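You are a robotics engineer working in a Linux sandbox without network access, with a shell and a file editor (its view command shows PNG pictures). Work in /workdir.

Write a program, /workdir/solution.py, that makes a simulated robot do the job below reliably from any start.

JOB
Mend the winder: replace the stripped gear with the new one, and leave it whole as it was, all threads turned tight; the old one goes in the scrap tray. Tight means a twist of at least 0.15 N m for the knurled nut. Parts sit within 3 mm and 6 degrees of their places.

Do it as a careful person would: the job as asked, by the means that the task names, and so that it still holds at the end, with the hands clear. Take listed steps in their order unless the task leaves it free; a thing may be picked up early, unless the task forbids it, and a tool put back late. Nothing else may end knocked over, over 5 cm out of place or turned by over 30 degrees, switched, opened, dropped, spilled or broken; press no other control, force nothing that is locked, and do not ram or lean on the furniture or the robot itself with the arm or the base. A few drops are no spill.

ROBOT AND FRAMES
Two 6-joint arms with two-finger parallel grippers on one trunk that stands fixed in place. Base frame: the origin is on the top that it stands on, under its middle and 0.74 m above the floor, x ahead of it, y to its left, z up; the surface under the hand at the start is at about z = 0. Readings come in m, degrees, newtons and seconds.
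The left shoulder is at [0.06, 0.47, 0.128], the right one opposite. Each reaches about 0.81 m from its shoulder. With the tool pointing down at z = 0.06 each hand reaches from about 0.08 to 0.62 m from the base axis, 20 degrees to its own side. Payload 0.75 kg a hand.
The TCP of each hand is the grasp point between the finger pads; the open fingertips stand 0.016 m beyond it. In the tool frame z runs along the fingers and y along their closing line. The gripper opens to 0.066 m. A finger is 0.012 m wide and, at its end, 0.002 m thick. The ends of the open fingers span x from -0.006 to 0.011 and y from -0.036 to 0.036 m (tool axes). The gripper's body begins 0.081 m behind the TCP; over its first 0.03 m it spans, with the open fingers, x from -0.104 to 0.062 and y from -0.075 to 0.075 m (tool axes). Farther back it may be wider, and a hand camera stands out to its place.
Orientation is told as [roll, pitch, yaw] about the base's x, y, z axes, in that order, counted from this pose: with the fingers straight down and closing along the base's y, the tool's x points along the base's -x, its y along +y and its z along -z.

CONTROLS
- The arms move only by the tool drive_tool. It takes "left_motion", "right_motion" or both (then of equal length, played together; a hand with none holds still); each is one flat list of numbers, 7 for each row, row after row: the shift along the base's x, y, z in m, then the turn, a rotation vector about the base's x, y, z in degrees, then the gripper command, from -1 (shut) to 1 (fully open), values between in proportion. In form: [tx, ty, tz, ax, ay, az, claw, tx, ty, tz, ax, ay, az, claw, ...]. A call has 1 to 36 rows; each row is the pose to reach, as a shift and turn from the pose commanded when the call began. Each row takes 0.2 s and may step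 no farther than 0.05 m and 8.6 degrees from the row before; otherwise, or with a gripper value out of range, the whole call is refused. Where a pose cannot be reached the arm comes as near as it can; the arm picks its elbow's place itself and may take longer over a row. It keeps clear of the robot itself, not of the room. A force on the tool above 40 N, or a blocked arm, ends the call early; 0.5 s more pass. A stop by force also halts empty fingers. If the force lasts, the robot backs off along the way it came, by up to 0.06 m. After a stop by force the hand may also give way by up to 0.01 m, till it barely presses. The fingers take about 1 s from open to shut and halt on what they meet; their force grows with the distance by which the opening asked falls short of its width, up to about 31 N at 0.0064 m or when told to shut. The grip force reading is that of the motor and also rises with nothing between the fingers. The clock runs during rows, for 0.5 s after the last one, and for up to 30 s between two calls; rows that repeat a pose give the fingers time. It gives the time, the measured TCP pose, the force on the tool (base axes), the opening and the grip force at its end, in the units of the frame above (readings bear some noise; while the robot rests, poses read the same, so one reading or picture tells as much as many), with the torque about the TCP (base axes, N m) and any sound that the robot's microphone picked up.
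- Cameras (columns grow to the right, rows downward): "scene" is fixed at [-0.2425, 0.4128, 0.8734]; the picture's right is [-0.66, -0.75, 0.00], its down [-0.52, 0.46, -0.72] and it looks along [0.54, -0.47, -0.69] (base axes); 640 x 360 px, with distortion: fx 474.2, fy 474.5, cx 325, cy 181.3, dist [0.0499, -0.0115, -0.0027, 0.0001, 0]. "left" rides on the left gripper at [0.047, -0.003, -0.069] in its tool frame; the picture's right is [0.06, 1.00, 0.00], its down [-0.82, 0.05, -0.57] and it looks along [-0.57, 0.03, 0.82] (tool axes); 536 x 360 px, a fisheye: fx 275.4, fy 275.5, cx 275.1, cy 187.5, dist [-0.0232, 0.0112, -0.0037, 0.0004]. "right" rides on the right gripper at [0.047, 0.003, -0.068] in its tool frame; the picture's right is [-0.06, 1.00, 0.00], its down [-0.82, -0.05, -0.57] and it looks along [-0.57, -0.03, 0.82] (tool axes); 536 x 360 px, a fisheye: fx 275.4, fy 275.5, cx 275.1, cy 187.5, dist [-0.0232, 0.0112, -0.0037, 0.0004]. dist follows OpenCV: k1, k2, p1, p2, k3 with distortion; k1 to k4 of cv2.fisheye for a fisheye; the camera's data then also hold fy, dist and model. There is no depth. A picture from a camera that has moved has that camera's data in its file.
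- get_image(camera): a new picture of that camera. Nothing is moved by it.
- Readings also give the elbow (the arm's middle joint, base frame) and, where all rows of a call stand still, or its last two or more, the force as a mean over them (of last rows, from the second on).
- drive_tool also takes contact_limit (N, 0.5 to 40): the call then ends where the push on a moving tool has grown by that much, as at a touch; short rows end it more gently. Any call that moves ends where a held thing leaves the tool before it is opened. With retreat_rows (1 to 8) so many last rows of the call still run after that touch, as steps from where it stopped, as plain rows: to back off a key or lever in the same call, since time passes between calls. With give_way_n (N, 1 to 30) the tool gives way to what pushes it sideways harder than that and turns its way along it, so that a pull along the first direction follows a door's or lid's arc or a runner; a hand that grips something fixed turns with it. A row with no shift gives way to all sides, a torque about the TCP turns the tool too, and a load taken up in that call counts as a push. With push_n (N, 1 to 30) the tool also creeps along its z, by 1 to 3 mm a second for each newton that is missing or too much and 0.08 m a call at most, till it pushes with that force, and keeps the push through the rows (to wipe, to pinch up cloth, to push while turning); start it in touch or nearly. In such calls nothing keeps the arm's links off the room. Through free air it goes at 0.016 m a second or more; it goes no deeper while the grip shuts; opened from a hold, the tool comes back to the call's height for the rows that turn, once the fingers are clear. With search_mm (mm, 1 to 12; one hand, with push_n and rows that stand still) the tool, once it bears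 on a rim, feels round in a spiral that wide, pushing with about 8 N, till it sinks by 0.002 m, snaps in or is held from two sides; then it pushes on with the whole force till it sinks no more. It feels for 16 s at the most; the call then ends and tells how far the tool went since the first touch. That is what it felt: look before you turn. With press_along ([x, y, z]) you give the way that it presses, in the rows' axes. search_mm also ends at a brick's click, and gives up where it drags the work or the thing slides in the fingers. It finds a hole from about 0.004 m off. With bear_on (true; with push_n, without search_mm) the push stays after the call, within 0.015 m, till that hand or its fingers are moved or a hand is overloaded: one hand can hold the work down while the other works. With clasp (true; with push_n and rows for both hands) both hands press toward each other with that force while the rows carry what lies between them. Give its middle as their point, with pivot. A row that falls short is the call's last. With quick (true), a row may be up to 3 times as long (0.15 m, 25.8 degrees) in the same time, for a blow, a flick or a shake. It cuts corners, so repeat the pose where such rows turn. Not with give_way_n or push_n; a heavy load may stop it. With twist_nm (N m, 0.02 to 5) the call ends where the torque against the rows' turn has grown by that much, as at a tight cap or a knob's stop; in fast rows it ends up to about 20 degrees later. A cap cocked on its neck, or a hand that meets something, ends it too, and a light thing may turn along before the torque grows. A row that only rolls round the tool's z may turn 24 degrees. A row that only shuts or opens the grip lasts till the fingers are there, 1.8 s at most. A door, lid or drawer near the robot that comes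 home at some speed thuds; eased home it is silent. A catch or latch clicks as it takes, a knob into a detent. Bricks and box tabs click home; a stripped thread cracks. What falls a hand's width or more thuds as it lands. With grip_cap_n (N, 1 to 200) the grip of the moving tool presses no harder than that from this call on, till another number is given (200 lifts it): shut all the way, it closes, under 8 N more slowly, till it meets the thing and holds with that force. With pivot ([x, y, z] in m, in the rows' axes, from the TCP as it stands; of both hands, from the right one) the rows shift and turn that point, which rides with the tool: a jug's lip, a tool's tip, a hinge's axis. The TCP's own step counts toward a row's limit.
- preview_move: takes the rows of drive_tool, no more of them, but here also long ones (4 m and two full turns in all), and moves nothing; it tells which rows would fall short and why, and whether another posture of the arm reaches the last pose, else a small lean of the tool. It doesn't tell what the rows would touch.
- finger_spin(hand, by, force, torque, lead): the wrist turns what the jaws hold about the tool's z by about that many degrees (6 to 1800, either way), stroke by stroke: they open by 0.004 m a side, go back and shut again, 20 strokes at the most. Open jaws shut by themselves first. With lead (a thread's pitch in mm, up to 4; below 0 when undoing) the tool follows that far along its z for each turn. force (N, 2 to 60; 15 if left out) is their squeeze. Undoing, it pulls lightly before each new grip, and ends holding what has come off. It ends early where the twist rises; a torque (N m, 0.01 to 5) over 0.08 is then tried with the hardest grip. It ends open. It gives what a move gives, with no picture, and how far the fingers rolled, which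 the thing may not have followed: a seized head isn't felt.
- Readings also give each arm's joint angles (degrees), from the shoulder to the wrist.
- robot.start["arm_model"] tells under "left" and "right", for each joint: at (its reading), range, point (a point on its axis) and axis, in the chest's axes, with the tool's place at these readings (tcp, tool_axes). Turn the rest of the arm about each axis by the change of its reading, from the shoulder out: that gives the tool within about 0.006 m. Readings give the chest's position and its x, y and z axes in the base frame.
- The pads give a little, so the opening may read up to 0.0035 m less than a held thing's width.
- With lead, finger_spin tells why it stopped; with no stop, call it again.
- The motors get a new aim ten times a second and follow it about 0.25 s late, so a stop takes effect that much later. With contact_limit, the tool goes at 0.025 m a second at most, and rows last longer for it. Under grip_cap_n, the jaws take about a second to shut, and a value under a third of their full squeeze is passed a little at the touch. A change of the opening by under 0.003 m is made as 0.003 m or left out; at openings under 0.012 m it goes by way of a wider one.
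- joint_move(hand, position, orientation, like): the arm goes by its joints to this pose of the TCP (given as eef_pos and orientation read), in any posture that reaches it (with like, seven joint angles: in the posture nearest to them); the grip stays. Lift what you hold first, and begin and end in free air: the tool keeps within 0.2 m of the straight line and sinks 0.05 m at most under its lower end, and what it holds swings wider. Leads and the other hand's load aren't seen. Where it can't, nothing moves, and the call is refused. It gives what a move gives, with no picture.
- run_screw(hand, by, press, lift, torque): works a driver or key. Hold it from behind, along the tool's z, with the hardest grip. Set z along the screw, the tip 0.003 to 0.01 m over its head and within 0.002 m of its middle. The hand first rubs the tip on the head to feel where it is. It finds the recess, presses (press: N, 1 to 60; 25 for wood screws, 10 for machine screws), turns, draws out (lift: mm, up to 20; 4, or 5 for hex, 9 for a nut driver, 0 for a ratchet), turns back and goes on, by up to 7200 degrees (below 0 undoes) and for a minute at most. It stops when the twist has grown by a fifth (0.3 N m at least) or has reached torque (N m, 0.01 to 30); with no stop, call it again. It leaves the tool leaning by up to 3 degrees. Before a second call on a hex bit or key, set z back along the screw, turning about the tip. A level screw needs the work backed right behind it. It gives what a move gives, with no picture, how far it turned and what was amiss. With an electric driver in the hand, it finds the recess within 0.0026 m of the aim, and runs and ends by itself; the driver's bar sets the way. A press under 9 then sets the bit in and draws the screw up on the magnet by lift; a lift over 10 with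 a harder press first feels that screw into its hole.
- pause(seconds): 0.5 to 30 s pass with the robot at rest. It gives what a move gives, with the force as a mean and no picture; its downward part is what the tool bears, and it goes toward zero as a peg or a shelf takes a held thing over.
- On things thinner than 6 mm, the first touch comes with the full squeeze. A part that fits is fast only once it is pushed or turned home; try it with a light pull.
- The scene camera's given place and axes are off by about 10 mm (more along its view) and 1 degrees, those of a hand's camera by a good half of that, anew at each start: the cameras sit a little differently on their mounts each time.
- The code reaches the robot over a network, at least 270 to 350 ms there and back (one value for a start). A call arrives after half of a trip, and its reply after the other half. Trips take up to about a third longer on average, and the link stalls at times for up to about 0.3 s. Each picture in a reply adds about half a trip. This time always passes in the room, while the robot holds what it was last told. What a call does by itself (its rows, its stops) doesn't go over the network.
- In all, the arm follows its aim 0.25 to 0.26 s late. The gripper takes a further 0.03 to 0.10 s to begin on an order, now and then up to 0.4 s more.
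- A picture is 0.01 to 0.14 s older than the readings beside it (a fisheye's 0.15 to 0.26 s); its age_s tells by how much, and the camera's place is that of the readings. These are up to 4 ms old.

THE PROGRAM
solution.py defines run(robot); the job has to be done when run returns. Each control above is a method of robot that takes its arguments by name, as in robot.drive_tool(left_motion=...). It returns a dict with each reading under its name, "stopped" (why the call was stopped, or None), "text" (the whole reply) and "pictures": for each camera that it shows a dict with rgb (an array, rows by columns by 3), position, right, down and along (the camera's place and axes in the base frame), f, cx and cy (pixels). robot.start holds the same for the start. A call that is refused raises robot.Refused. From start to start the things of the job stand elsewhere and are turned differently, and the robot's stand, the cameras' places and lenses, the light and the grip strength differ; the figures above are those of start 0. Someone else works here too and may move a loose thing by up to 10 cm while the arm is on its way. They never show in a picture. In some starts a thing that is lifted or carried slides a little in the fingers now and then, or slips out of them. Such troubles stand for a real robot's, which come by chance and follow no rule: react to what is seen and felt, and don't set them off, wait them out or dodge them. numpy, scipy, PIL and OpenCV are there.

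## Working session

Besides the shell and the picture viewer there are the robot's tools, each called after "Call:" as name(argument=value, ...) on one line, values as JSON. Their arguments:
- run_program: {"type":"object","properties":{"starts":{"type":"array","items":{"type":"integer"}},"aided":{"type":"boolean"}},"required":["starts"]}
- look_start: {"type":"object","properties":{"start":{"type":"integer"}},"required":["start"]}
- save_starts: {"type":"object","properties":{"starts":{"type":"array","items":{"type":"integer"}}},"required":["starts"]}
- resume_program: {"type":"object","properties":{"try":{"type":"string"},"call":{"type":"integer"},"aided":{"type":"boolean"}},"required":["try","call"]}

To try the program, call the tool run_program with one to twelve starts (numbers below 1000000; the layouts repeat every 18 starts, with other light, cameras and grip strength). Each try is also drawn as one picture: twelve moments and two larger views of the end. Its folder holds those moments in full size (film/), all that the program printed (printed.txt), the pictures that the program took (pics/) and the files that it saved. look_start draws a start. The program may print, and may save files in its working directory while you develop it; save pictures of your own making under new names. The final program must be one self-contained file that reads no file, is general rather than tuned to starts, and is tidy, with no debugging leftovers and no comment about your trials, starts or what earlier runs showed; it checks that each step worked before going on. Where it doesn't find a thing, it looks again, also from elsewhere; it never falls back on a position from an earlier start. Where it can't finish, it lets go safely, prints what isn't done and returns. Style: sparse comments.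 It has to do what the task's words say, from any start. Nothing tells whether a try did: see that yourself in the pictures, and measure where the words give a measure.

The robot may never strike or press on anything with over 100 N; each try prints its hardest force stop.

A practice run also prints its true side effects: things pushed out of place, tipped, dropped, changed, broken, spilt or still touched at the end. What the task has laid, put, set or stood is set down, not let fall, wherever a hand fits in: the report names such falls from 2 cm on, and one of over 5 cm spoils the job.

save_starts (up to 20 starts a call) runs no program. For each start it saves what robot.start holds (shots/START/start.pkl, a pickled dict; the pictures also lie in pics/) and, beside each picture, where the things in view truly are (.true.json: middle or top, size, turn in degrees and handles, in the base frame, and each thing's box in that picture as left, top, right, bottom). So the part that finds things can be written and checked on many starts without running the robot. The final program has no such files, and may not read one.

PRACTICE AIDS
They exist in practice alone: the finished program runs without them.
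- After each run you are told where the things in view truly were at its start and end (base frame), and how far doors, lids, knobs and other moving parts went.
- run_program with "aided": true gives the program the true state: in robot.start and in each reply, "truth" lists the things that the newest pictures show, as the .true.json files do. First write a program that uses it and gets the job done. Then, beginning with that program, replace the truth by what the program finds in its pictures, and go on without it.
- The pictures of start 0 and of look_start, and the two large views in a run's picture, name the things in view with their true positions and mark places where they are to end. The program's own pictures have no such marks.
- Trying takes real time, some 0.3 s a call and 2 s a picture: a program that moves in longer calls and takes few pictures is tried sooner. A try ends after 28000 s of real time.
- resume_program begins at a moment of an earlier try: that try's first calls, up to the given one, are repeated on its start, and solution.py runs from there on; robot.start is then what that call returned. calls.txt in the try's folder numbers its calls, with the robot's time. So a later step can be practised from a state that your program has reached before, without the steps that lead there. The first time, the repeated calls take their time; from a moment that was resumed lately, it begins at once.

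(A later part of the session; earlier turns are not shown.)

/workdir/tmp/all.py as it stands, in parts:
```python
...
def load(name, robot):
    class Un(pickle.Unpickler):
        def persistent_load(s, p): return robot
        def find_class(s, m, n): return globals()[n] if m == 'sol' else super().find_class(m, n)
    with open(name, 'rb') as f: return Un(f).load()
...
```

```bash
cd /workdir; ls runs | tr '\n' ' '; echo; cat tmp/mock.py; cat tmp/views.py; cat tmp/lib.py; cat tmp/dl.py; cat tmp/jl.py
```

```text
002_start1 003_start3 004_start10 005_start10 007_start10 008_start10 009_start10 010_start10 011_start10 011_start28 012_start10 012_start28 012_start46 012_start64 013_start0 013_start1 013_start11 013_start13 013_start2 013_start3 013_start4 013_start5 013_start6 013_start7 013_start8 013_start9 014_start18 014_start19 014_start25 014_start26 014_start28 
"""Dry run of solution.py against a kinematic stand-in: catches slips of the pen."""
import runpy,pickle,sys,numpy as np,cv2,os,json
from scipy.spatial.transform import Rotation
sys.path.insert(0,'/workdir/tmp')
from lay import things_of
n=int(sys.argv[1]);os.makedirs(f'/workdir/tmp/mock/{n}',exist_ok=True);os.chdir(f'/workdir/tmp/mock/{n}')
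G=runpy.run_path('/workdir/solution.py');G=G['run'].__globals__
class Refused(Exception):pass
things=things_of(n)+things_of(n+18)
JOB=[]
class Robot:
    Refused=Refused
    def __init__(s):
        s.start=pickle.load(open(f'/workdir/shots/{n}/start.pkl','rb'))
        s.arms={k:G['Arm'](s,k) for k in('left','right')};s.t=0;s.r=dict(s.start);s.r.pop('pictures');s.r.pop('truth',0)
        s.C={k:a.command.copy() for k,a in s.arms.items()};s.short=0
    def reply(s):
        s.r.update(stopped=None,text='clock',clock=s.t);return dict(s.r)
    def drive_tool(s,left_motion=None,right_motion=None,**k):
        for side,m in(('left',left_motion),('right',right_motion)):
            if m is None:continue
            m=np.array(m).reshape(-1,7);assert 1<=len(m)<=36,len(m);assert abs(m[:,6]).max()<=1
            a=s.arms[side];C0=last=s.C[side]
            for row in m:
                T=G['nudged'](C0,np.r_[row[:3],np.radians(row[3:6])]);d=G['gap_between'](T,last);last=T
                roll=np.linalg.norm(d[:3])<1e-4 and np.linalg.norm(np.cross(d[3:],T[:3,2]))<1e-3
                assert np.linalg.norm(d[:3])<=.05 and np.degrees(np.linalg.norm(d[3:]))<=(24 if roll else 8.6),d
                a.aim=a.solve(T,a.aim);s.t+=.2
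                e=a.aim-a.sag-a.q;b=a.friction(a.q);a.q=a.q+e-e.clip(-b,b)
                q=np.degrees(a.aim)
                if not(abs(q[5])<175 and abs(q[0])<175 and -104<q[1]<70 and 2<q[2]<178 and -105<q[4]<126): G['say']('LIMIT',q)
            s.C[side]=T;s.t+=.85
            e=a.aim-a.sag-a.q;b=a.friction(a.q);a.q=a.q+e-e.clip(-b,b);T=a.forward(a.q)
            q=np.zeros(7);q[[0,1,3,4,5,6]]=np.degrees(a.q)*a.signs
            w=JOB[0];near=min([p for p in w.parts[1:8] if p.T is not None] if w.winder.T is not None else [w.cone],key=lambda p:0 if w.winder.T is None else np.linalg.norm((w.where(p)@p.grip)[:3,3]-G['apply'](T,G['PAD'])))
            s.r.update({side+'_eef_pos':T[:3,3],side+'_orientation':Rotation.from_matrix(T[:3,:3]@G['TOOL_DOWN']).as_euler('xyz',degrees=True),side+'_joint angles':q,side+'_finger_gap':max(near.width,(row[6]+1)*.033)})
        return s.reply()
    def pause(s,seconds): s.t+=seconds;return s.reply()
    def finger_spin(s,**k): s.t+=6;r=s.reply();r['text']='twist';return r
    def get_image(s,camera): s.t+=.7;return {'pictures':{camera:s.start['pictures'][camera]},'text':'taken','stopped':None}
W=G['World'];J=G['Job']
def look(self,arm,view,*parts,**k): return {self.winder,*parts}
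def picture(self,arm): self.robot.get_image(camera=arm.side);JOB[:]=[self]
def search(self,arm,view,part,span):
    t=next(t for t in things if t['name']==G['TRUE'][part.name])
    part.place(None,G['flat'](*t['centre'][:2],t['foot_top_z'][0],np.radians(t['yaw'])),part.slack);return True
def note(self,*a):
    g=self.grid;self.bare[:]=(g[...,0]>0.04)&(g[...,0]<.42)&(np.abs(g[...,1])<.46)&(np.hypot(g[...,0],g[...,1])>.08)
def risen(self,arm,nut):
    nut.count=getattr(nut,'count',0)+1;self.robot.get_image(camera=arm.side)
    return .001*(nut.count if nut.count<9 else 16-nut.count)
def lower(self,arm,goal,enough,*a):
    arm.glide(goal,pace=.005,free=False);return arm.hand[2,3]<enough
W.look,W.picture,W.search,G['Table'].note,J.risen,J.lower=look,picture,search,note,risen,lower
init=W.__init__
def ini(self,r): init(self,r);JOB[:]=[self]
W.__init__=ini
G['tooth_phase']=lambda v,c,T,*a:(T,.1);G['draw_sight']=lambda *a:0;G['save']=lambda *a:0
r=Robot();G['run'](r);print(n,'sim time %.0f'%r.t)
from lib import *
def views(run):
    """(n, world, arm, view, truth) for each picture of a run"""
    log=load(f'/workdir/runs/{run}/log.pkl',None)
    shots=[(n,k['camera'],r.get('truth')) for n,name,k,r in log if name=='get_image']
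    files=sorted((int(os.path.basename(f).split('_')[0]),f) for f in glob.glob(f'/workdir/runs/{run}/pics/*.png'))
    files=[x for x in files if x[0]>0][-len(shots):]
    out={}
    for (n,side,truth),(i,f) in zip(shots,files):
        assert side in f
        out[n]=(run,n,i,side,truth)
    return out
def get(run,n,i,side,truth):
    w=load(f'/workdir/runs/{run}/c{n:04d}.pkl',None); a=getattr(w,side)
    v=View(pic(run,i,side),a.white); hide_fingers(v,a.mount,a.gap)
    return w,a,v,truth
def topview(v,cam,T,z,x0,x1,y0,y1,s=6):
    X,Y=np.meshgrid(np.arange(x0,x1,1/s),np.arange(y1,y0,-1/s))
    P=np.c_[X.ravel(),Y.ravel(),np.full(X.size,z)]*MM
    uv=v.project(apply(inv(cam)@T,P)).reshape(*X.shape,2)
    im=sample(v.rgb,uv).clip(0,255).astype(np.uint8)[...,::-1].copy()
    for x in range(int(np.ceil(x0/10))*10,int(x1),10): cv2.putText(im,str(x),(int((x-x0)*s)-8,16),0,.35,(255,255,0));cv2.line(im,(int((x-x0)*s),0),(int((x-x0)*s),6),(255,255,0))
    for y in range(int(np.ceil(y0/10))*10,int(y1),10): cv2.putText(im,str(y),(8,int((y1-y)*s)+4),0,.35,(255,255,0));cv2.line(im,(0,int((y1-y)*s)),(6,int((y1-y)*s)),(255,255,0))
    return im
SHOW=np.array([(128,128,128),(190,230,245),(255,255,255),(200,190,190),(70,70,70),(140,110,60),(130,160,0),(255,80,0),(0,220,240),(0,120,255),(110,160,200),(0,0,220)],np.uint8)
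def classes(v):
    mis=np.array([v.misfit(c,v.raw) for c in range(12)]);im=SHOW[mis.argmin(0)];im[mis.min(0)>14]=(120,0,120);im[v.free==0]=0
    return im
import glob,pickle,sys,types,json,os,numpy as np
src=''.join(open(f).read() for f in sorted(glob.glob('/workdir/src/[a-z]_*.py')))+open('/workdir/src/dev.py').read()
m=types.ModuleType('sol');sys.modules['sol']=m
open('/workdir/tmp/all.py','w').write(src)
exec(compile(src,'/workdir/tmp/all.py','exec'),m.__dict__)
globals().update({k:v for k,v in m.__dict__.items() if not k.startswith('__')})
class Fake:
    def __init__(s,n): s.start=pickle.load(open(f'/workdir/shots/{n}/start.pkl','rb')); s.Refused=RuntimeError
def pic(run,n,side):
    j=json.load(open(f'/workdir/runs/{run}/pics/{n:03d}_{side}.json'))
    j['rgb']=cv2.imread(f'/workdir/runs/{run}/pics/{n:03d}_{side}.png')[...,::-1]
    return j
"""dl.py run n0 n1 : compact dev log"""
import sys,re
run,a,b=sys.argv[1],int(sys.argv[2]),int(sys.argv[3]);drop=sys.argv[4] if len(sys.argv)>4 else 'picture|^ *(approach|set_down|let_go|withdraw|thread_on|best) '
on=False;n=0
for l in open(f'/workdir/runs/{run}/dev.txt'):
    m=re.match(r' *(\d+) +(\d+) (.*)',l)
    if m and l[:5].strip(): n=int(m[1]);t=m[3];on=a<=n<=b
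    else: t=l
    if not on or re.search(drop,t): continue
    t=re.sub(r'\s+',' ',t).replace('[ ','[').replace(' ]',']').replace('-> None ','').replace('right','R').replace('left','L').replace('. ',' ').replace('.]',']').replace('true ','').replace(' hand ',' h ')
    t=re.sub(r'look [RL] ([a-z ]*) -> \[[^]]*\]',r'look',t).strip()
    t=re.sub(r"!! drive_tool \{(.*?)\} \[(.*)\].*",r'!! \2',t).replace('; the commanded pose is now the measured one','').replace(' yaw ',' y').replace(' tilt ',' t').replace(' lean ',' l').replace(' gap ',' g')
    if m and l[:5].strip(): print('\n%d'%n,t[:150],end='')
    else: print(' :',t.split(': ',1)[-1],end='')
"""jl.py run n0 n1 : joints and forces per call"""
from lib import *
run,a,b=sys.argv[1],int(sys.argv[2]),int(sys.argv[3])
log=load(f'/workdir/runs/{run}/log.pkl',None)
for n,name,k,r in log:
    if a<=n<=b and name!='get_image':
        side='left' if 'left_motion' in k or k.get('hand')=='left' else 'right'
        m=np.array(k.get(side+'_motion',[0]*7)).reshape(-1,7)
        print(n,side[0],len(m),np.round(m[-1,:3]*1000,1).tolist(),'q',r[side+'_joint angles'],'p',np.round(np.array(r[side+'_eef_pos'])*1000,1).tolist(),'F',r[side+'_wrist_force'],'g%.1f'%(r[side+'_finger_gap']*1000),(r['stopped'] or '')[:40])
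```

View /workdir/start0/pics/000_scene.png

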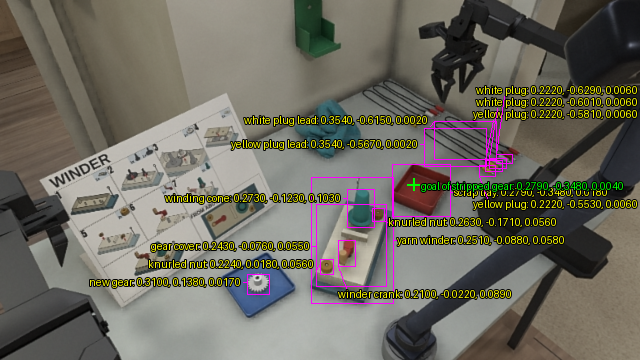

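```bash
cd /workdir; python tmp/dl.py 014_start19 0 110 | cut -c1-210
```

```text
0 ===== 0 look over the table
1 travel L [300 446.5 280]/0 0.066 h [299.6 446.2 281.4]/-0 l0.0 j7 -5 Fz 1.3 g65.9
1 survey R [scrap tray] 3
2 travel R [180 -120 300]/0 0.066 h [179.7 -118.5 298]/1 l0.6 j7 71 Fz -2.1 g65.9
3 search R winder 0.3
3 look winder 0.94 : abs err [4.6 -9.7] y-2.4 [241 -17] -87
3 -> True abs err [4.6 -9.7] y-2.4 [241 -17] -87
3 search R scrap tray 0.3
3 look winder 0.93 : [318.6 2.3 18] y-22 t0 | err [1.8 1.2 -0.5] y-1.1 t0.0
3 -> True [318.6 2.3 18] y-22 t0 | err [1.8 1.2 -0.5] y-1.1 t0.0
4 travel R [360 -280 300]/0 0.066 h [358.5 -280.6 299.5]/-0 l0.1 j7 32 Fz -2.4 g65.9
5 look R -> [cone,crank nut,cover,winder] winder 0.97 crank nut 0.62 : abs err [1.7 -6.9] y-0.3 [241 -17] -87
6 travel R [200 -360 300]/0 0.066 h [200.1 -360.5 304.5]/-0 l1.1 j7 40 Fz 1.2 g65.9
7 look R -> [cone,crank nut,crank,cover,cone nut,winder] winder 0.93 crank nut 0.52 : abs err [2.2 -5.6] y-0.2 [241 -17] -87
7 survey L [spares tray,new gear] 1
8 travel R [300 -446.5 280]/0 0.066 h [300.4 -447 276.8]/0 l0.7 j7 8 Fz -1.6 g65.9
9 travel L [180 120 300]/0 0.066 h [180.2 118.9 295]/0 l0.6 j7 -71 Fz -2.1 g65.9
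10 search L winder 0.3
10 look winder 0.89 : abs err [5 -1.4] y-1.1 [241 -17] -87
10 -> True abs err [5 -1.4] y-1.1 [241 -17] -87
10 search L spares tray 0.3
10 look winder 0.88 spares tray 0.66 : (no truth)
10 -> True (no truth)
10 search L new gear 0.3
10 teeth 22 clear 0.009 shift [0 0] turn -7.6
10 look winder 0.88 new gear 1.00 : [-249.2 41.1 17] y-33 t0 | err [0.9 0.6 -1.6] y7.1 t0.1
10 -> True [-249.2 41.1 17] y-33 t0 | err [0.9 0.6 -1.6] y7.1 t0.1
10 ===== 1 take off the cone
10 take cone None
11 travel L [300 446.5 280]/0 0.066 h [299.2 446.8 283.8]/-0 l0.3 j7 -5 Fz -1.6 g65.9
12 travel R [242.8 -60.5 184]/91 0.0576 h [242.5 -61.1 179]/91 l0.5 j7 -23 Fz -1.5 g58.0
13 look winder 0.87 cone 0.67 : [41.1 0.9 103] y0 t0 | err [-0.1 -0.9 0] y0.0 t0.0
15 look winder 0.85 cone 0.66 : [41.1 0.9 103] y0 t0 | err [-0.1 -0.9 0] y0.0 t0.0
15 settle [249.8 -58.6 125]/93 -> True miss [0.1 -0.4 -0.5]
16 jaws 0 h [250.8 -58.7 124.4]/92 l0.1 j7 -25 Fz 1.9 g33.8
17 look winder 0.93 cone 0.64 : [41.2 1.8 103] y0 t1 | err [1.2 -0.6 0.4] y0.1 t2.6
18 !! 'heard: pop'
19 look winder 0.94 cone 0.64 : [41.2 1.8 124] y0 t2 | err [1.7 -0.5 0.1] y0.1 t3.7
19 park R cone
19 choose_spot R cover -> [425 -175 0]/-87
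19 choose_spot R cone [] -> [140 -220 0]/-87
20 travel R [140.3 -217.4 83.1]/73 h [140.7 -216.1 85.9]/72 l2.7 j7 4 Fz 0.7 g33.8
21 look winder 0.65 cone 0.63 : [196.3 -114.4 64] y-20 t2 | err [3.4 -1.3 0.9] y-0.2 t0.8
22 lower R [140.2 -217.6 67.3]/73 0.05327 7 7 -> False h [139.5 -218.1 69.4]/73 l3.3 j7 3 Fz 10.2 g33.8
24 jaws 0.0518 h [139.5 -218.8 69.8]/73 l3.6 j7 3 Fz -0.6 g51.8
26 look winder 0.77 cone 0.73 : [198.3 -113.5 47] y-19 t0 | err [1.7 -2.3 0.1] y-0.2 t0.8
26 ===== 2 take off the crank
26 take crank None
27 travel R [300 -446.5 280]/0 0.066 h [299.3 -446.6 279.1]/-0 l0.3 j7 8 Fz -1.5 g65.9
28 travel L [244.6 37.8 149.2]/92 0.0407 h [243.2 38.2 143.2]/92 l0.5 j7 -159 Fz -1.4 g41.0
29 look winder 0.90 crank 0.83 : [-78.1 0.1 89] y0 t0 | err [0.1 -0.2 1.1] y0.2 t0.0
31 look winder 0.89 crank 0.79 : [-78.1 0.1 89] y0 t0 | err [0.1 -0.2 1] y0.2 t0.0
34 settle [243.3 38.6 83.5]/93 -> False miss [-0.4 0.9 -3.5]
35 jaws 0 h [243.4 37.2 87.5]/92 l0.5 j7 -158 Fz -0.6 g23.0
36 look winder 1.00 crank 0.78 : [-78.1 0.1 90] y0 t0 | err [0.9 -0.5 0.3] y0.1 t0.7
37 !! 'heard: pop'
38 look winder 0.86 crank 0.76 : [-78.2 -0.9 112] y0 t1 | err [1.1 0.3 0.7] y-0.1 t1.2
38 park L crank
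38 choose_spot R cover -> [425 -175 0]/-87
38 choose_spot L crank [] -> [395.3 140.6 3.9]/-117
39 travel L [398.7 146.6 40.8]/62 h [399.2 145.7 41.4]/62 l20.8 j7 -85 Fz 1.0 g23.0
40 look winder 0.83 crank 0.82 : [-174.3 171.4 35] y-30 t20 | err [0.4 -0.7 -0.6] y-0.2 t19.9
43 lower L [398.5 146.2 25.1]/62 0.01114 7 7 -> False h [398.9 145.7 24.9]/63 l20.7 j7 -84 Fz 9.3 g23.0
45 jaws 0.041 h [399.2 145.6 25]/63 l20.7 j7 -84 Fz 0.2 g41.0
47 look winder 0.82 crank 0.78 : [-174.2 172.4 21] y-30 t19 | err [-0.2 1 -1.2] y0.4 t19.7
47 ===== 3 take off the cone nut
47 take cone nut None
48 travel L [300 446.5 280]/0 0.066 h [298.4 445.4 283.7]/-0 l0.7 j7 -4 Fz -1.5 g65.9
49 travel R [215.8 -93.8 96.8]/-92 0.0424 h [216.4 -91.8 94.4]/-92 l0.1 j7 162 Fz 0.7 g42.8
50 look winder 0.88 cone nut 0.88 : [76.4 -32 56] y0 t0 | err [0.6 -1 -0.1] y0.0 t0.0
52 look winder 0.83 cone nut 0.79 : [76.4 -32 56] y0 t0 | err [0.6 -1 -0.1] y0.0 t0.0
53 settle [215.2 -94.6 68]/-93 -> True miss [0.1 0.6 1.2]
53 undo R cone nut
55 look winder 0.82 cone nut 0.81 : [76.4 -32 57] y-38 t0 | err [0.6 -0.9 0.2] y38.0 t0.0
56 settle [215.1 -94.6 68.8]/-90 -> True miss [0.1 0 0.1]
56 risen R cone nut -> 0.001349
58 look winder 0.83 cone nut 0.82 : [76.4 -32 58] y-81 t0 | err [0.6 -0.8 0.1] y81.0 t0.0
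59 settle [214.9 -94.5 69.3]/-90 -> True miss [-0.4 0.3 1.1]
59 risen R cone nut -> 0.002236
61 look winder 0.81 cone nut 0.75 : [76.4 -32 59] y-120 t0 | err [0.6 -0.8 -0] y120.0 t0.0
63 settle [214.8 -94.3 69.8]/-90 -> False miss [-1.3 -1.4 -3]
63 risen R cone nut -> 0.003075
65 look winder 0.83 cone nut 0.82 : [76.4 -32 60] y-160 t0 | err [0.6 -0.8 -0.1] y160.0 t0.0
66 settle [214.8 -94.4 70]/-90 -> True miss [-0.2 0.2 0.9]
66 risen R cone nut -> 0.004003
68 look winder 0.80 cone nut 0.77 : [76.4 -32 60] y152 t0 | err [0.7 -0.8 0.8] y-152.0 t0.0
70 settle [214.6 -94.4 70]/-90 -> False miss [-1.1 -1.1 -1.3]
70 risen R cone nut -> 0.004922
72 look winder 0.83 cone nut 0.80 : [76.4 -32 61] y110 t0 | err [0.7 -0.8 0.6] y-110.0 t0.0
74 settle [214.5 -94.4 70]/-90 -> True miss [-0.2 0.9 1.9]
74 risen R cone nut -> 0.005735
76 look winder 0.80 cone nut 0.78 : [76.4 -32 62] y61 t0 | err [0.5 -0.6 0.1] y-61.0 t0.0
77 settle [214.5 -94.2 70]/-90 -> True miss [0.7 -0.4 0]
77 risen R cone nut -> 0.006197
79 look winder 0.82 cone nut 0.79 : [76.4 -32 62] y22 t0 | err [0.5 -0.7 0.3] y-22.0 t0.0
80 settle [214.5 -94.4 70]/-90 -> True miss [0 -0.6 0.3]
80 risen R cone nut -> 0.006445
81 jaws 0 h [214.6 -94.2 69.5]/-90 l0.6 j7 159 Fz 3.7 g24.8
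82 look winder 0.82 cone nut 0.67 : [76.4 -33 62] y22 t0 | err [0.6 0.1 0.3] y-22.0 t0.0
84 look winder 0.86 cone nut 0.70 : [76.4 -32 76] y22 t0 | err [0.2 -0.2 0] y-22.0 t0.1
84 park R cone nut
84 choose_spot R cover -> [425 -175 0]/-88
84 choose_spot R cone nut [] -> [425 -355 0]/-88
85 travel R [424.8 -355 29.3]/18 h [422.2 -357.3 27.4]/18 l1.0 j7 1 Fz 0.6 g24.8
86 look cone nut 0.70 : [346.9 160.1 22] y129 t1 | err [1 5.1 -2] y-21.6 t0.5
88 lower R [424.8 -354.9 13.3]/18 -0.000737 7 7 -> False h [428.3 -353.9 14.7]/17 l0.6 j7 1 Fz 7.3 g24.8
90 jaws 0.0428 h [429.2 -352.9 14.9]/17 l0.9 j7 1 Fz -0.5 g42.8
92 look cone nut 0.81 : [343.2 166.3 7] y128 t0 | err [0.6 6.1 -0.1] y-20.9 t0.1
92 ===== 4 take off the crank nut
92 take crank nut None
93 travel R [300 -446.5 280]/0 0.066 h [299.7 -445.8 282.1]/0 l0.5 j7 7 Fz -1.6 g65.9
95 travel L [273.3 91 96.8]/139 0.0424 h [275.6 93.5 90.3]/140 l0.4 j7 162 Fz 0.7 g42.1
96 look winder 0.84 crank nut 0.90 : [-105.4 33.6 56] y0 t0 | err [-0.6 -0.6 -0.1] y0.0 t0.0
98 look winder 0.88 crank nut 0.88 : [-105.4 33.6 56] y0 t0 | err [-0.6 -0.6 -0.1] y0.0 t0.0
98 settle [272.2 90.7 68]/140 -> True miss [0.2 0.6 0.3]
98 undo L crank nut
100 look winder 0.86 crank nut 0.95 : [-105.4 32.6 57] y-42 t0 | err [-0.2 0.2 -0] y42.0 t0.0
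101 settle [272.4 90.6 68.7]/141 -> True miss [0.3 0.5 -1.2]
101 risen L crank nut -> 0.001094
103 look winder 0.91 crank nut 0.92 : [-105.4 32.6 58] y-83 t0 | err [-0 0.2 0.3] y83.0 t0.0
104 settle [272.6 90.4 69.4]/141 -> True miss [0.5 0.4 0.9]
104 risen L crank nut -> 0.002397
106 look winder 0.77 crank nut 0.91 : [-105.4 32.6 59] y-127 t0 | err [0 0.1 0.1] y127.0 t0.0
108 settle [272.7 90.6 69.9]/141 -> False miss [0.3 -2.3 3.3]
108 risen L crank nut -> 0.003239
110 look winder 0.05 crank nut 0.00 cover 0.26 : [-105.9 32.1 60] y-173 t0 | err [0.4 0.6 -0.9] y173.0 t0.0
110 search L winder 0.12
110 look winder 0.79 : abs err [2.4 2.1] y-0.7 [233 -15] -83
110 -> True abs err [2.4 2.1] y-0.7 [233 -15] -83
110 look winder 0.77 crank nut 0.92 : [-105.9 32.1 60] y-173 t0 | err [0.3 0.7 -2.2] y173.0 t0.0
```

View /workdir/runs/014_start19/film.png

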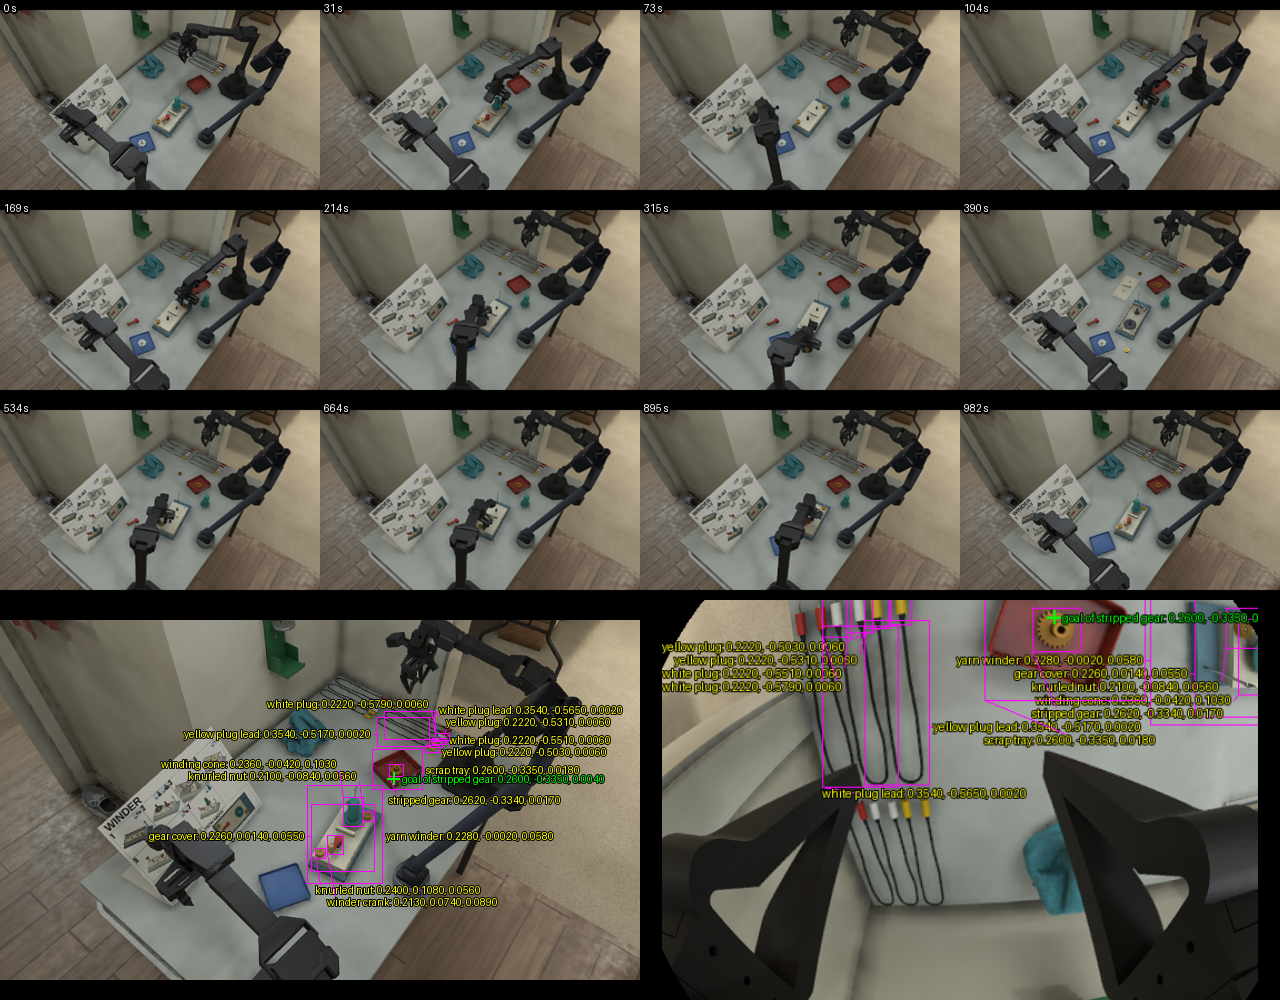

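```bash
cd /workdir; python tmp/dl.py 014_start19 136 300 | cut -c1-190 | grep -v '^[0-9]* risen' | head -190
```

```text
137 look winder 0.88 crank nut 0.85 : [-204.9 -56.3 7] y109 t0 | err [-1.9 1.1 -0] y37.8 t0.1
137 ===== 5 take off the cover
137 take cover None
139 travel L [300 446.5 280]/0 0.066 h [300.1 445.4 279.2]/-1 l0.1 j7 -5 Fz -1.1 g65.9
140 travel R [227.5 -5.1 99]/10 0.0292 h [227.7 -5.7 91.9]/9 l0.6 j7 63 Fz 0.7 g28.8
141 look winder 0.93 cover 0.96 : [-15.3 -0.3 55] y0 t0 | err [0.3 0.3 -0.5] y0.0 t0.0
143 look winder 0.96 cover 0.96 : [-15.3 -0.3 55] y0 t0 | err [0.3 0.3 -0.5] y0.0 t0.0
143 settle [227.6 -5.2 68]/10 -> True miss [0.6 0.2 -0.4]
144 jaws 0 h [227.1 -5.6 67.8]/10 l0.1 j7 62 Fz 3.9 g11.5
145 look winder 0.92 cover 0.96 : [-15.3 -0.3 55] y0 t0 | err [0.4 0.1 -0.2] y-0.1 t0.3
147 look winder 1.00 cover 0.95 : [-14.3 -0.5 95] y0 t0 | err [0.7 0.2 0.6] y0.1 t0.5
147 park R cover
147 choose_spot R cover [] -> [425 -190 0]/-80
148 travel R [425.8 -199.4 38.7]/10 h [426.9 -201.3 39.8]/10 l0.6 j7 29 Fz -0.6 g11.2
149 look cover 0.96 : [210.5 162.9 28] y0 t1 | err [2.2 -0.1 -1.6] y-0.2 t0.5
151 lower R [425.8 -199.7 22.8]/10 0.008794 7 7 -> False h [425.7 -199.7 22.5]/10 l0.2 j7 28 Fz 11.5 g11.2
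153 jaws 0.0292 h [426.9 -198.9 22.8]/10 l0.5 j7 28 Fz -0.3 g29.2
155 look cover 0.98 : [209.3 162.1 11] y0 t0 | err [1.2 0.3 -0.5] y0.1 t0.2
155 ===== 6 lay the old gear in the scrap tray
155 take old gear [252.5 -347 0]/68
156 travel R [229.4 -13.4 77.1]/100 0.0346 h [226.7 -12 74.9]/100 l0.1 j7 -28 Fz 0.7 g34.2
157 teeth 22 clear 0.035 shift [-0.4 -0.2] turn 0.8
157 look winder 0.87 old gear 0.86 : [3.1 0.5 31] y1 t0 | err [-0.5 -0.7 -0.5] y-0.2 t0.0
159 teeth 22 clear 0.038 shift [-0.2 0.4] turn 0.1
159 look winder 0.80 : [3.1 0.5 31] y1 t0 | err [-0.7 -0.3 -0.5] y-0.1 t0.0
159 settle [229.3 -12.8 45]/101 -> True miss [-0.1 0.3 -1.1]
160 jaws 0 h [229.8 -13.5 45.3]/101 l0.1 j7 -29 Fz 2.9 g16.9
161 teeth 22 clear 0.039 shift [0.2 -0.6] turn 1.5
161 look winder 0.80 old gear 0.58 : [3.1 0.5 31] y2 t0 | err [0.3 -0.6 1.5] y0.3 t0.1
163 teeth 22 clear 0.036 shift [-0.6 0.2] turn -2.2
163 look winder 0.93 old gear 0.64 : [4.1 0.3 89] y2 t0 | err [-0.9 -0.3 3] y-2.1 t0.8
163 discard R old gear
164 travel R [252.9 -347 94.2]/33 h [254.6 -347.6 99.2]/32 l0.3 j7 2 Fz -0.1 g16.9
165 look old gear 0.56 scrap tray 0.64 : [326 -23 18] y-29 t0 | err [1.2 -1.5 -0.5] y-0.4 t0.2
166 travel R [261.3 -337.3 42.5]/34 h [261.1 -337.1 41.9]/34 l2.7 j7 3 Fz 0.7 g16.9
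167 teeth 22 clear 0.038 shift [-0 0.4] turn 0.3
167 look : [326.1 -22 27] y-65 t2 | err [1.2 -2.6 3.9] y-1.8 t0.1
168 lower R [261.1 -337 26.5]/34 0.0125 7 7 -> False h [261.9 -336.3 31.3]/34 l2.2 j7 3 Fz 20.3 g16.9
170 jaws 0.0349 h [262.1 -336.4 31.5]/34 l2.2 j7 3 Fz -0.4 g34.9
172 teeth 22 clear 0.041 shift [0 -0.2] turn 1.2
172 look old gear 0.86 : [325.3 -20.8 17] y-65 t0 | err [0.5 -1.6 -0.5] y-0.6 t0.3
174 travel R [228.3 -11.7 130]/10 0.066 h [227.5 -11.3 122.4]/10 l0.5 j7 62 Fz -0.7 g65.9
175 look R -> [winder] winder 0.92 : abs err [2.1 -2.4] y-0.2 [226 -10] -80
175 teeth 36 clear 0.059 shift [0 0] turn 4.2
175 teeth 16 clear 0.047 shift [-0.6 -0.2] turn -8.1
175 meshing_yaw R -> -0.004496 [(np.float64(0.059), 29), (np.float64(0.047), -50)]
175 ===== 7 fit the new gear
175 take new gear [228.6 -15.4 18]/-80
176 travel R [300 -446.5 280]/0 0.066 h [297.4 -447.1 283.4]/0 l0.3 j7 7 Fz -1.6 g65.9
177 travel L [277.8 229.7 62]/-48 0.0346 h [278.8 230 62.8]/-48 l0.2 j7 1 Fz 1.0 g34.9
178 teeth 22 clear 0.036 shift [-0.8 2] turn 2.0
178 look winder 0.73 : [-232.8 84.7 17] y-40 t0 | err [0.7 5.5 -1.6] y7.6 t0.1
180 teeth 22 clear 0.069 shift [-1 2] turn 7.9
180 look : [-231.7 85.5 17] y-40 t0 | err [-2.6 3.9 -1.6] y-0.9 t0.1
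183 settle [275.9 233.6 29.9]/-38 -> False miss [2.7 0.3 -0.5]
184 jaws 0 h [273.2 233.5 30.5]/-39 l0.2 j7 -9 Fz 0.3 g16.6
185 teeth 22 clear 0.036 shift [-2 2] turn -4.4
185 look : [-234.5 81 17] y-34 t0 | err [-1.8 6.5 -1.6] y5.1 t0.1
187 teeth 22 clear 0.083 shift [-2 0.4] turn -4.7
187 look winder 0.93 : [-234.7 80 36] y-34 t0 | err [-3.7 5.8 -0.8] y0.5 t0.3
187 put_on L new gear
188 travel L [228.7 -18.2 111.6]/-71 h [230.3 -17.5 102.7]/-70 l1.0 j7 0 Fz 0.5 g16.6
189 teeth 22 clear 0.077 shift [0.2 0] turn -0.6
189 look winder 0.96 new gear 0.65 : [5.2 -5 86] y-66 t1 | err [1.1 0.1 -2.9] y0.1 t1.9
191 teeth 22 clear 0.087 shift [0 -0.2] turn -0.1
191 look winder 0.88 new gear 0.62 : [1.8 -1.3 61] y-65 t1 | err [1.2 -0.4 -2.3] y-0.7 t1.0
191 settle [229.1 -16.4 72.2]/-70 -> False miss [1.5 0.3 -1.7]
194 settle [229.1 -16.4 72.2]/-70 -> False miss [-0.9 -1 0.2]
195 teeth 22 clear 0.089 shift [0.2 -0] turn 0.4
195 look winder 0.92 new gear 0.58 : [1.2 0.8 60] y-65 t1 | err [1.1 0.7 -3] y-0.2 t0.8
195 settle [228.8 -16.4 72.4]/-71 -> False miss [-1.4 -1.2 0]
198 settle [228.8 -16.4 72.4]/-71 -> False miss [0.2 -1.8 -0.2]
199 teeth 22 clear 0.093 shift [0 -0.4] turn -0.7
199 look winder 0.88 new gear 0.66 : [-0 0 60] y-66 t0 | err [2 -0.2 -2.7] y-0.5 t0.8
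199 settle [229.2 -16.2 72.2]/-70 -> False miss [0.4 -1.1 -0.3]
201 settle [229.2 -16.2 72.2]/-70 -> True miss [-0.5 -0.3 -0.6]
202 lower L [229.2 -16.2 63.7]/-70 0.06568 -> True h [229.4 -16.8 63.7]/-70 l0.2 j7 1 Fz 0.8 g16.6
204 teeth 22 clear 0.090 shift [0.2 -0.2] turn 0.6
204 look winder 0.88 new gear 0.62 : [3.1 0.5 45] y-65 t1 | err [0.4 -0 -2.4] y-0.4 t0.4
204 settle [229 -16.3 57]/-71 -> True miss [-0.5 0.4 -0.6]
205 lower L [229 -16.3 48.5]/-71 0.0505 -> True h [230 -17.1 49.1]/-71 l0.1 j7 1 Fz 1.1 g16.6
209 lower L [229 -16.3 44.5]/-71 0.0335 7 12 -> False h [229.5 -17.2 43.1]/-71 l0.1 j7 1 Fz 12.9 g16.6
211 jaws 0.0346 h [229.9 -17.4 43.1]/-71 l0.1 j7 1 Fz -0.5 g34.6
213 teeth 22 clear 0.075 shift [0.4 -0.2] turn -0.2
213 look winder 0.81 new gear 0.80 : [3.1 0.5 31] y-66 t0 | err [1.8 0.2 -4.1] y0.1 t0.7
213 ===== 8 fit the cover
213 take cover [225.2 4.5 44]/-80
215 travel L [300 446.5 280]/0 0.066 h [297.8 447.7 281.4]/-0 l0.6 j7 -4 Fz -1.6 g65.5
216 travel R [427 -199.6 55]/10 0.0292 h [427.7 -198.9 50.9]/10 l0.6 j7 28 Fz -0.1 g28.8
217 look cover 0.96 : [209.3 162.1 11] y0 t0 | err [1.1 1.6 -0.5] y0.3 t0.2
219 look cover 0.94 : [209.3 162.1 11] y0 t0 | err [0.7 1.8 -0.5] y0.2 t0.1
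221 settle [426.5 -199.6 24]/10 -> True miss [-0.4 0 1.4]
222 jaws 0 h [427.7 -200.4 22.5]/10 l0.4 j7 28 Fz 2.6 g11.5
223 look cover 0.93 : [209.5 163.1 11] y0 t0 | err [0.7 0.8 -0.6] y0.3 t0.1
225 look cover 0.93 : [209.3 162.1 30] y0 t0 | err [0.9 1.5 -0.3] y0.3 t0.2
225 put_on R cover
226 travel R [228.4 -6 115.1]/10 h [226.6 -6.2 114.1]/10 l0.6 j7 62 Fz -0.7 g11.2
227 look winder 1.00 cover 0.91 : [-14.7 -2.5 101] y0 t0 | err [-0.3 -0.5 0.5] y-0.1 t0.2
229 look winder 1.00 cover 0.93 : [-15.1 0.6 91] y0 t0 | err [-0.3 -0.3 0.6] y0.1 t0.4
229 settle [230.1 -5.5 104.6]/10 -> True miss [-0.3 -0.5 0.9]
230 lower R [230.1 -5.5 96.1]/10 0.0981 -> True h [230.8 -5.4 97.1]/10 l0.5 j7 62 Fz -0.3 g11.2
232 look winder 1.00 cover 0.92 : [-15.1 0.6 83] y0 t0 | err [-0 -0.6 1.2] y-0.1 t0.3
232 settle [229.9 -5 96.2]/10 -> True miss [0 -0.2 -0.2]
233 lower R [229.9 -5 87.7]/10 0.08966 -> True h [230.2 -5.8 87.5]/10 l0.1 j7 61 Fz -0.1 g11.2
235 look winder 0.93 cover 0.91 : [-15.3 -0.3 73] y1 t1 | err [0.2 0.2 0.9] y-0.6 t0.6
235 settle [229.7 -5.3 87.2]/10 -> True miss [0.3 -0.2 1.1]
236 lower R [229.7 -5.3 78.7]/10 0.08069 -> True h [229.6 -5 79.5]/10 l0.4 j7 61 Fz 0.1 g11.2
238 lower R [229.7 -5.3 65.7]/10 0.05469 7 12 -> False h [229.9 -4.3 68.3]/10 l0.4 j7 61 Fz 11.0 g11.2
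240 jaws 0.0292 h [229.6 -5.4 68.6]/10 l0.4 j7 61 Fz -0.9 g29.2
242 look winder 0.93 cover 0.93 : [-15.1 0.6 55] y1 t0 | err [-0.7 -0.7 1.3] y-0.7 t0.1
242 ===== 9 fit the crank nut
242 take crank nut [244.3 100.1 49]/-80
244 travel R [300 -446.5 280]/0 0.066 h [299.4 -448.6 281]/0 l0.8 j7 7 Fz -1.7 g65.9
245 travel L [138.6 184.2 47.9]/-75 0.0424 h [140.6 182.5 48.2]/-74 l0.4 j7 1 Fz 0.4 g42.5
246 look winder 0.91 : [-285.5 -6.5 7] y107 t0 | err [78.5 -49.6 -0] y39.7 t0.1
246 search L crank nut 0.12
246 look winder 0.91 crank nut 1.00 : [-285.5 -6.5 7] y107 t0 | err [-0.7 1.8 -0.1] y-26.9 t0.0
246 -> True [-285.5 -6.5 7] y107 t0 | err [-0.7 1.8 -0.1] y-26.9 t0.0
247 travel L [175.8 271 47.8]/-60 0.0424 h [174.9 270.2 48.9]/-60 l0.3 j7 1 Fz 1.0 g42.5
248 look winder 0.63 crank nut 0.92 : [-285.5 -6.5 7] y107 t0 | err [0.7 2.5 0] y-27.0 t0.1
250 look winder 0.95 crank nut 0.91 : [-285.5 -6.5 7] y107 t0 | err [-0.2 2.1 0] y-27.0 t0.0
253 settle [176 270.6 19.1]/-60 -> False miss [-0.6 1.3 -1.2]
254 jaws 0 h [176.8 267.8 21.7]/-60 l1.0 j7 2 Fz -0.5 g24.8
255 look winder 0.82 crank nut 0.95 : [-285.5 -6.5 7] y107 t0 | err [0.2 2.3 -0.1] y-26.9 t0.1
257 look winder 0.77 crank nut 0.98 : [-285.5 -6.5 27] y107 t0 | err [2.1 3.5 -0.1] y-27.0 t0.2
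257 put_on L crank nut
258 travel L [243.9 98.1 96.7]/-64 h [242.9 102.2 87.6]/-64 l0.7 j7 3 Fz -0.1 g24.8
259 look winder 0.87 crank nut 0.88 : [-111.5 29.8 73] y103 t1 | err [-0 0.3 -0.1] y-27.2 t1.3
261 look winder 0.92 crank nut 0.90 : [-106.1 31.9 71] y104 t1 | err [0.2 0.6 -0.2] y-27.7 t0.2
261 settle [244.1 98.1 86.4]/-64 -> True miss [0.4 0.1 0.6]
263 lower L [244.1 98.1 77.9]/-64 0.07987 -> False h [245.1 95.5 82.2]/-64 l1.5 j7 2 Fz 8.9 g24.8
265 look winder 0.99 crank nut 0.73 : [-102.8 33.4 76] y102 t4 | err [0.5 0.4 -0.8] y-26.2 t0.4
265 settle [244.1 97.8 86.4]/-64 -> False miss [-1.4 3.6 -3.8]
268 settle [244.1 97.8 86.4]/-64 -> False miss [-0.9 0.7 -1.2]
269 look winder 0.92 crank nut 0.74 : [-105.9 32.9 73] y102 t4 | err [0.7 0.7 -0.7] y-25.8 t0.3
269 settle [244.1 98 86.5]/-64 -> False miss [-0.7 0.7 -0.9]
272 settle [244.1 98 86.5]/-64 -> False miss [-1.1 2.1 -1.1]
273 look winder 0.99 crank nut 0.73 : [-104.7 33.7 73] y102 t3 | err [0.8 -0 -0.2] y-25.8 t0.6
273 settle [244.1 97.9 86.3]/-64 -> False miss [-1.1 2 -1.4]
274 settle [244.1 97.9 86.3]/-64 -> True miss [-0.5 -0.5 -1.4]
275 lower L [244.1 97.9 77.8]/-64 0.07982 -> True h [244.4 97.2 78.2]/-64 l1.8 j7 3 Fz 0.8 g24.8
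277 lower L [244.1 97.9 75.8]/-64 0.06882 5 3 -> False h [244.3 96.9 76.9]/-64 l1.7 j7 2 Fz 10.6 g24.8
279 look winder 0.89 crank nut 0.93 : [-105.9 32.9 62] y102 t0 | err [0.7 0.3 0.5] y-26.2 t0.7
280 jaws 0.037 h [244.5 97.7 77.5]/-64 l1.5 j7 3 Fz -0.0 g36.7
280 tighten L crank nut
282 look winder 0.82 crank nut 0.83 : [-104.9 32.7 62] y102 t0 | err [-0.9 -0.3 0.9] y-102.0 t0.0
283 settle [242.5 101.8 70]/98 -> True miss [0.4 -0.7 -0.6]
285 jaws 0.037 h [241 101.6 68.9]/138 l0.5 j7 160 Fz -0.5 g37.4
287 look winder 0.78 crank nut 0.82 : [-104.9 32.7 61] y144 t0 | err [-0.6 -0.4 1.4] y-144.0 t0.0
289 settle [242.7 101.9 70]/98 -> False miss [0.7 -2.6 -0.1]
291 jaws 0.037 h [244.5 105.2 70.9]/139 l0.4 j7 160 Fz -2.4 g36.7
293 look winder 0.80 crank nut 0.77 : [-105.3 31.9 60] y-176 t0 | err [-0 1.1 2.3] y176.0 t0.0
294 settle [245.9 104.6 70]/98 -> True miss [-0.3 0.1 0.3]
296 jaws 0.037 h [245.1 103.9 67.7]/138 l0.7 j7 160 Fz 1.7 g36.7
298 look winder 0.78 crank nut 0.81 : [-105.3 31.9 59] y-132 t0 | err [0.1 0.9 2.3] y132.0 t0.0
299 settle [245.9 104.6 70]/98 -> True miss [-0.6 -0.1 -0.6]
```

```bash
cd /workdir; cat > tmp/k.py <<'E'
from lib import *
log=load('/workdir/runs/014_start19/log.pkl',None)
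for n,name,k,r in log:
    if 'snap' in r['text']: print(n,[a for a in r if not a.startswith(('left','right'))],[l for l in r['text'].split('\n') if 'snap' in l])
E
PYTHONPATH=$PYTHONPATH:tmp python tmp/k.py; grep -n "lower.* 30 12" runs/014_start19/dev.txt | cut -c1-200; ls runs/014_start25 | grep -v '^[cs][0-9]' | tr '\n' ' '; grep -il "hardest" runs/*/*.txt | head -3
```

```text
414 ['stopped', 'text', 'clock', 'chest position', 'chest axes', 'heard', 'truth'] ['heard: snap']
451 ['stopped', 'text', 'clock', 'chest position', 'chest axes', 'heard', 'truth'] ['heard: snap']
786: 421   913    lower left [222.9  52.7  84.2]/100 0.07318 30 12 -> True hand [223.3  44.4  70.4]/100 lean 3.8 j7 -167 Fz 18.7 gap 20.5
829: 455   972    lower right [239.8 -41.3 120.6]/67 0.1096 30 12 -> False hand [240.4 -38.1 121.9]/67 lean 1.5 j7 1 Fz 30.5 gap 33.8
calls.txt dev.txt film film.png log.pkl pics printed.txt solution.py step00.pkl step01.pkl step02.pkl step03.pkl step04.pkl step05.pkl step06.pkl step07.pkl step08.pkl runs/014_start18/dev.txt
runs/014_start25/dev.txt
runs/014_start26/dev.txt
```

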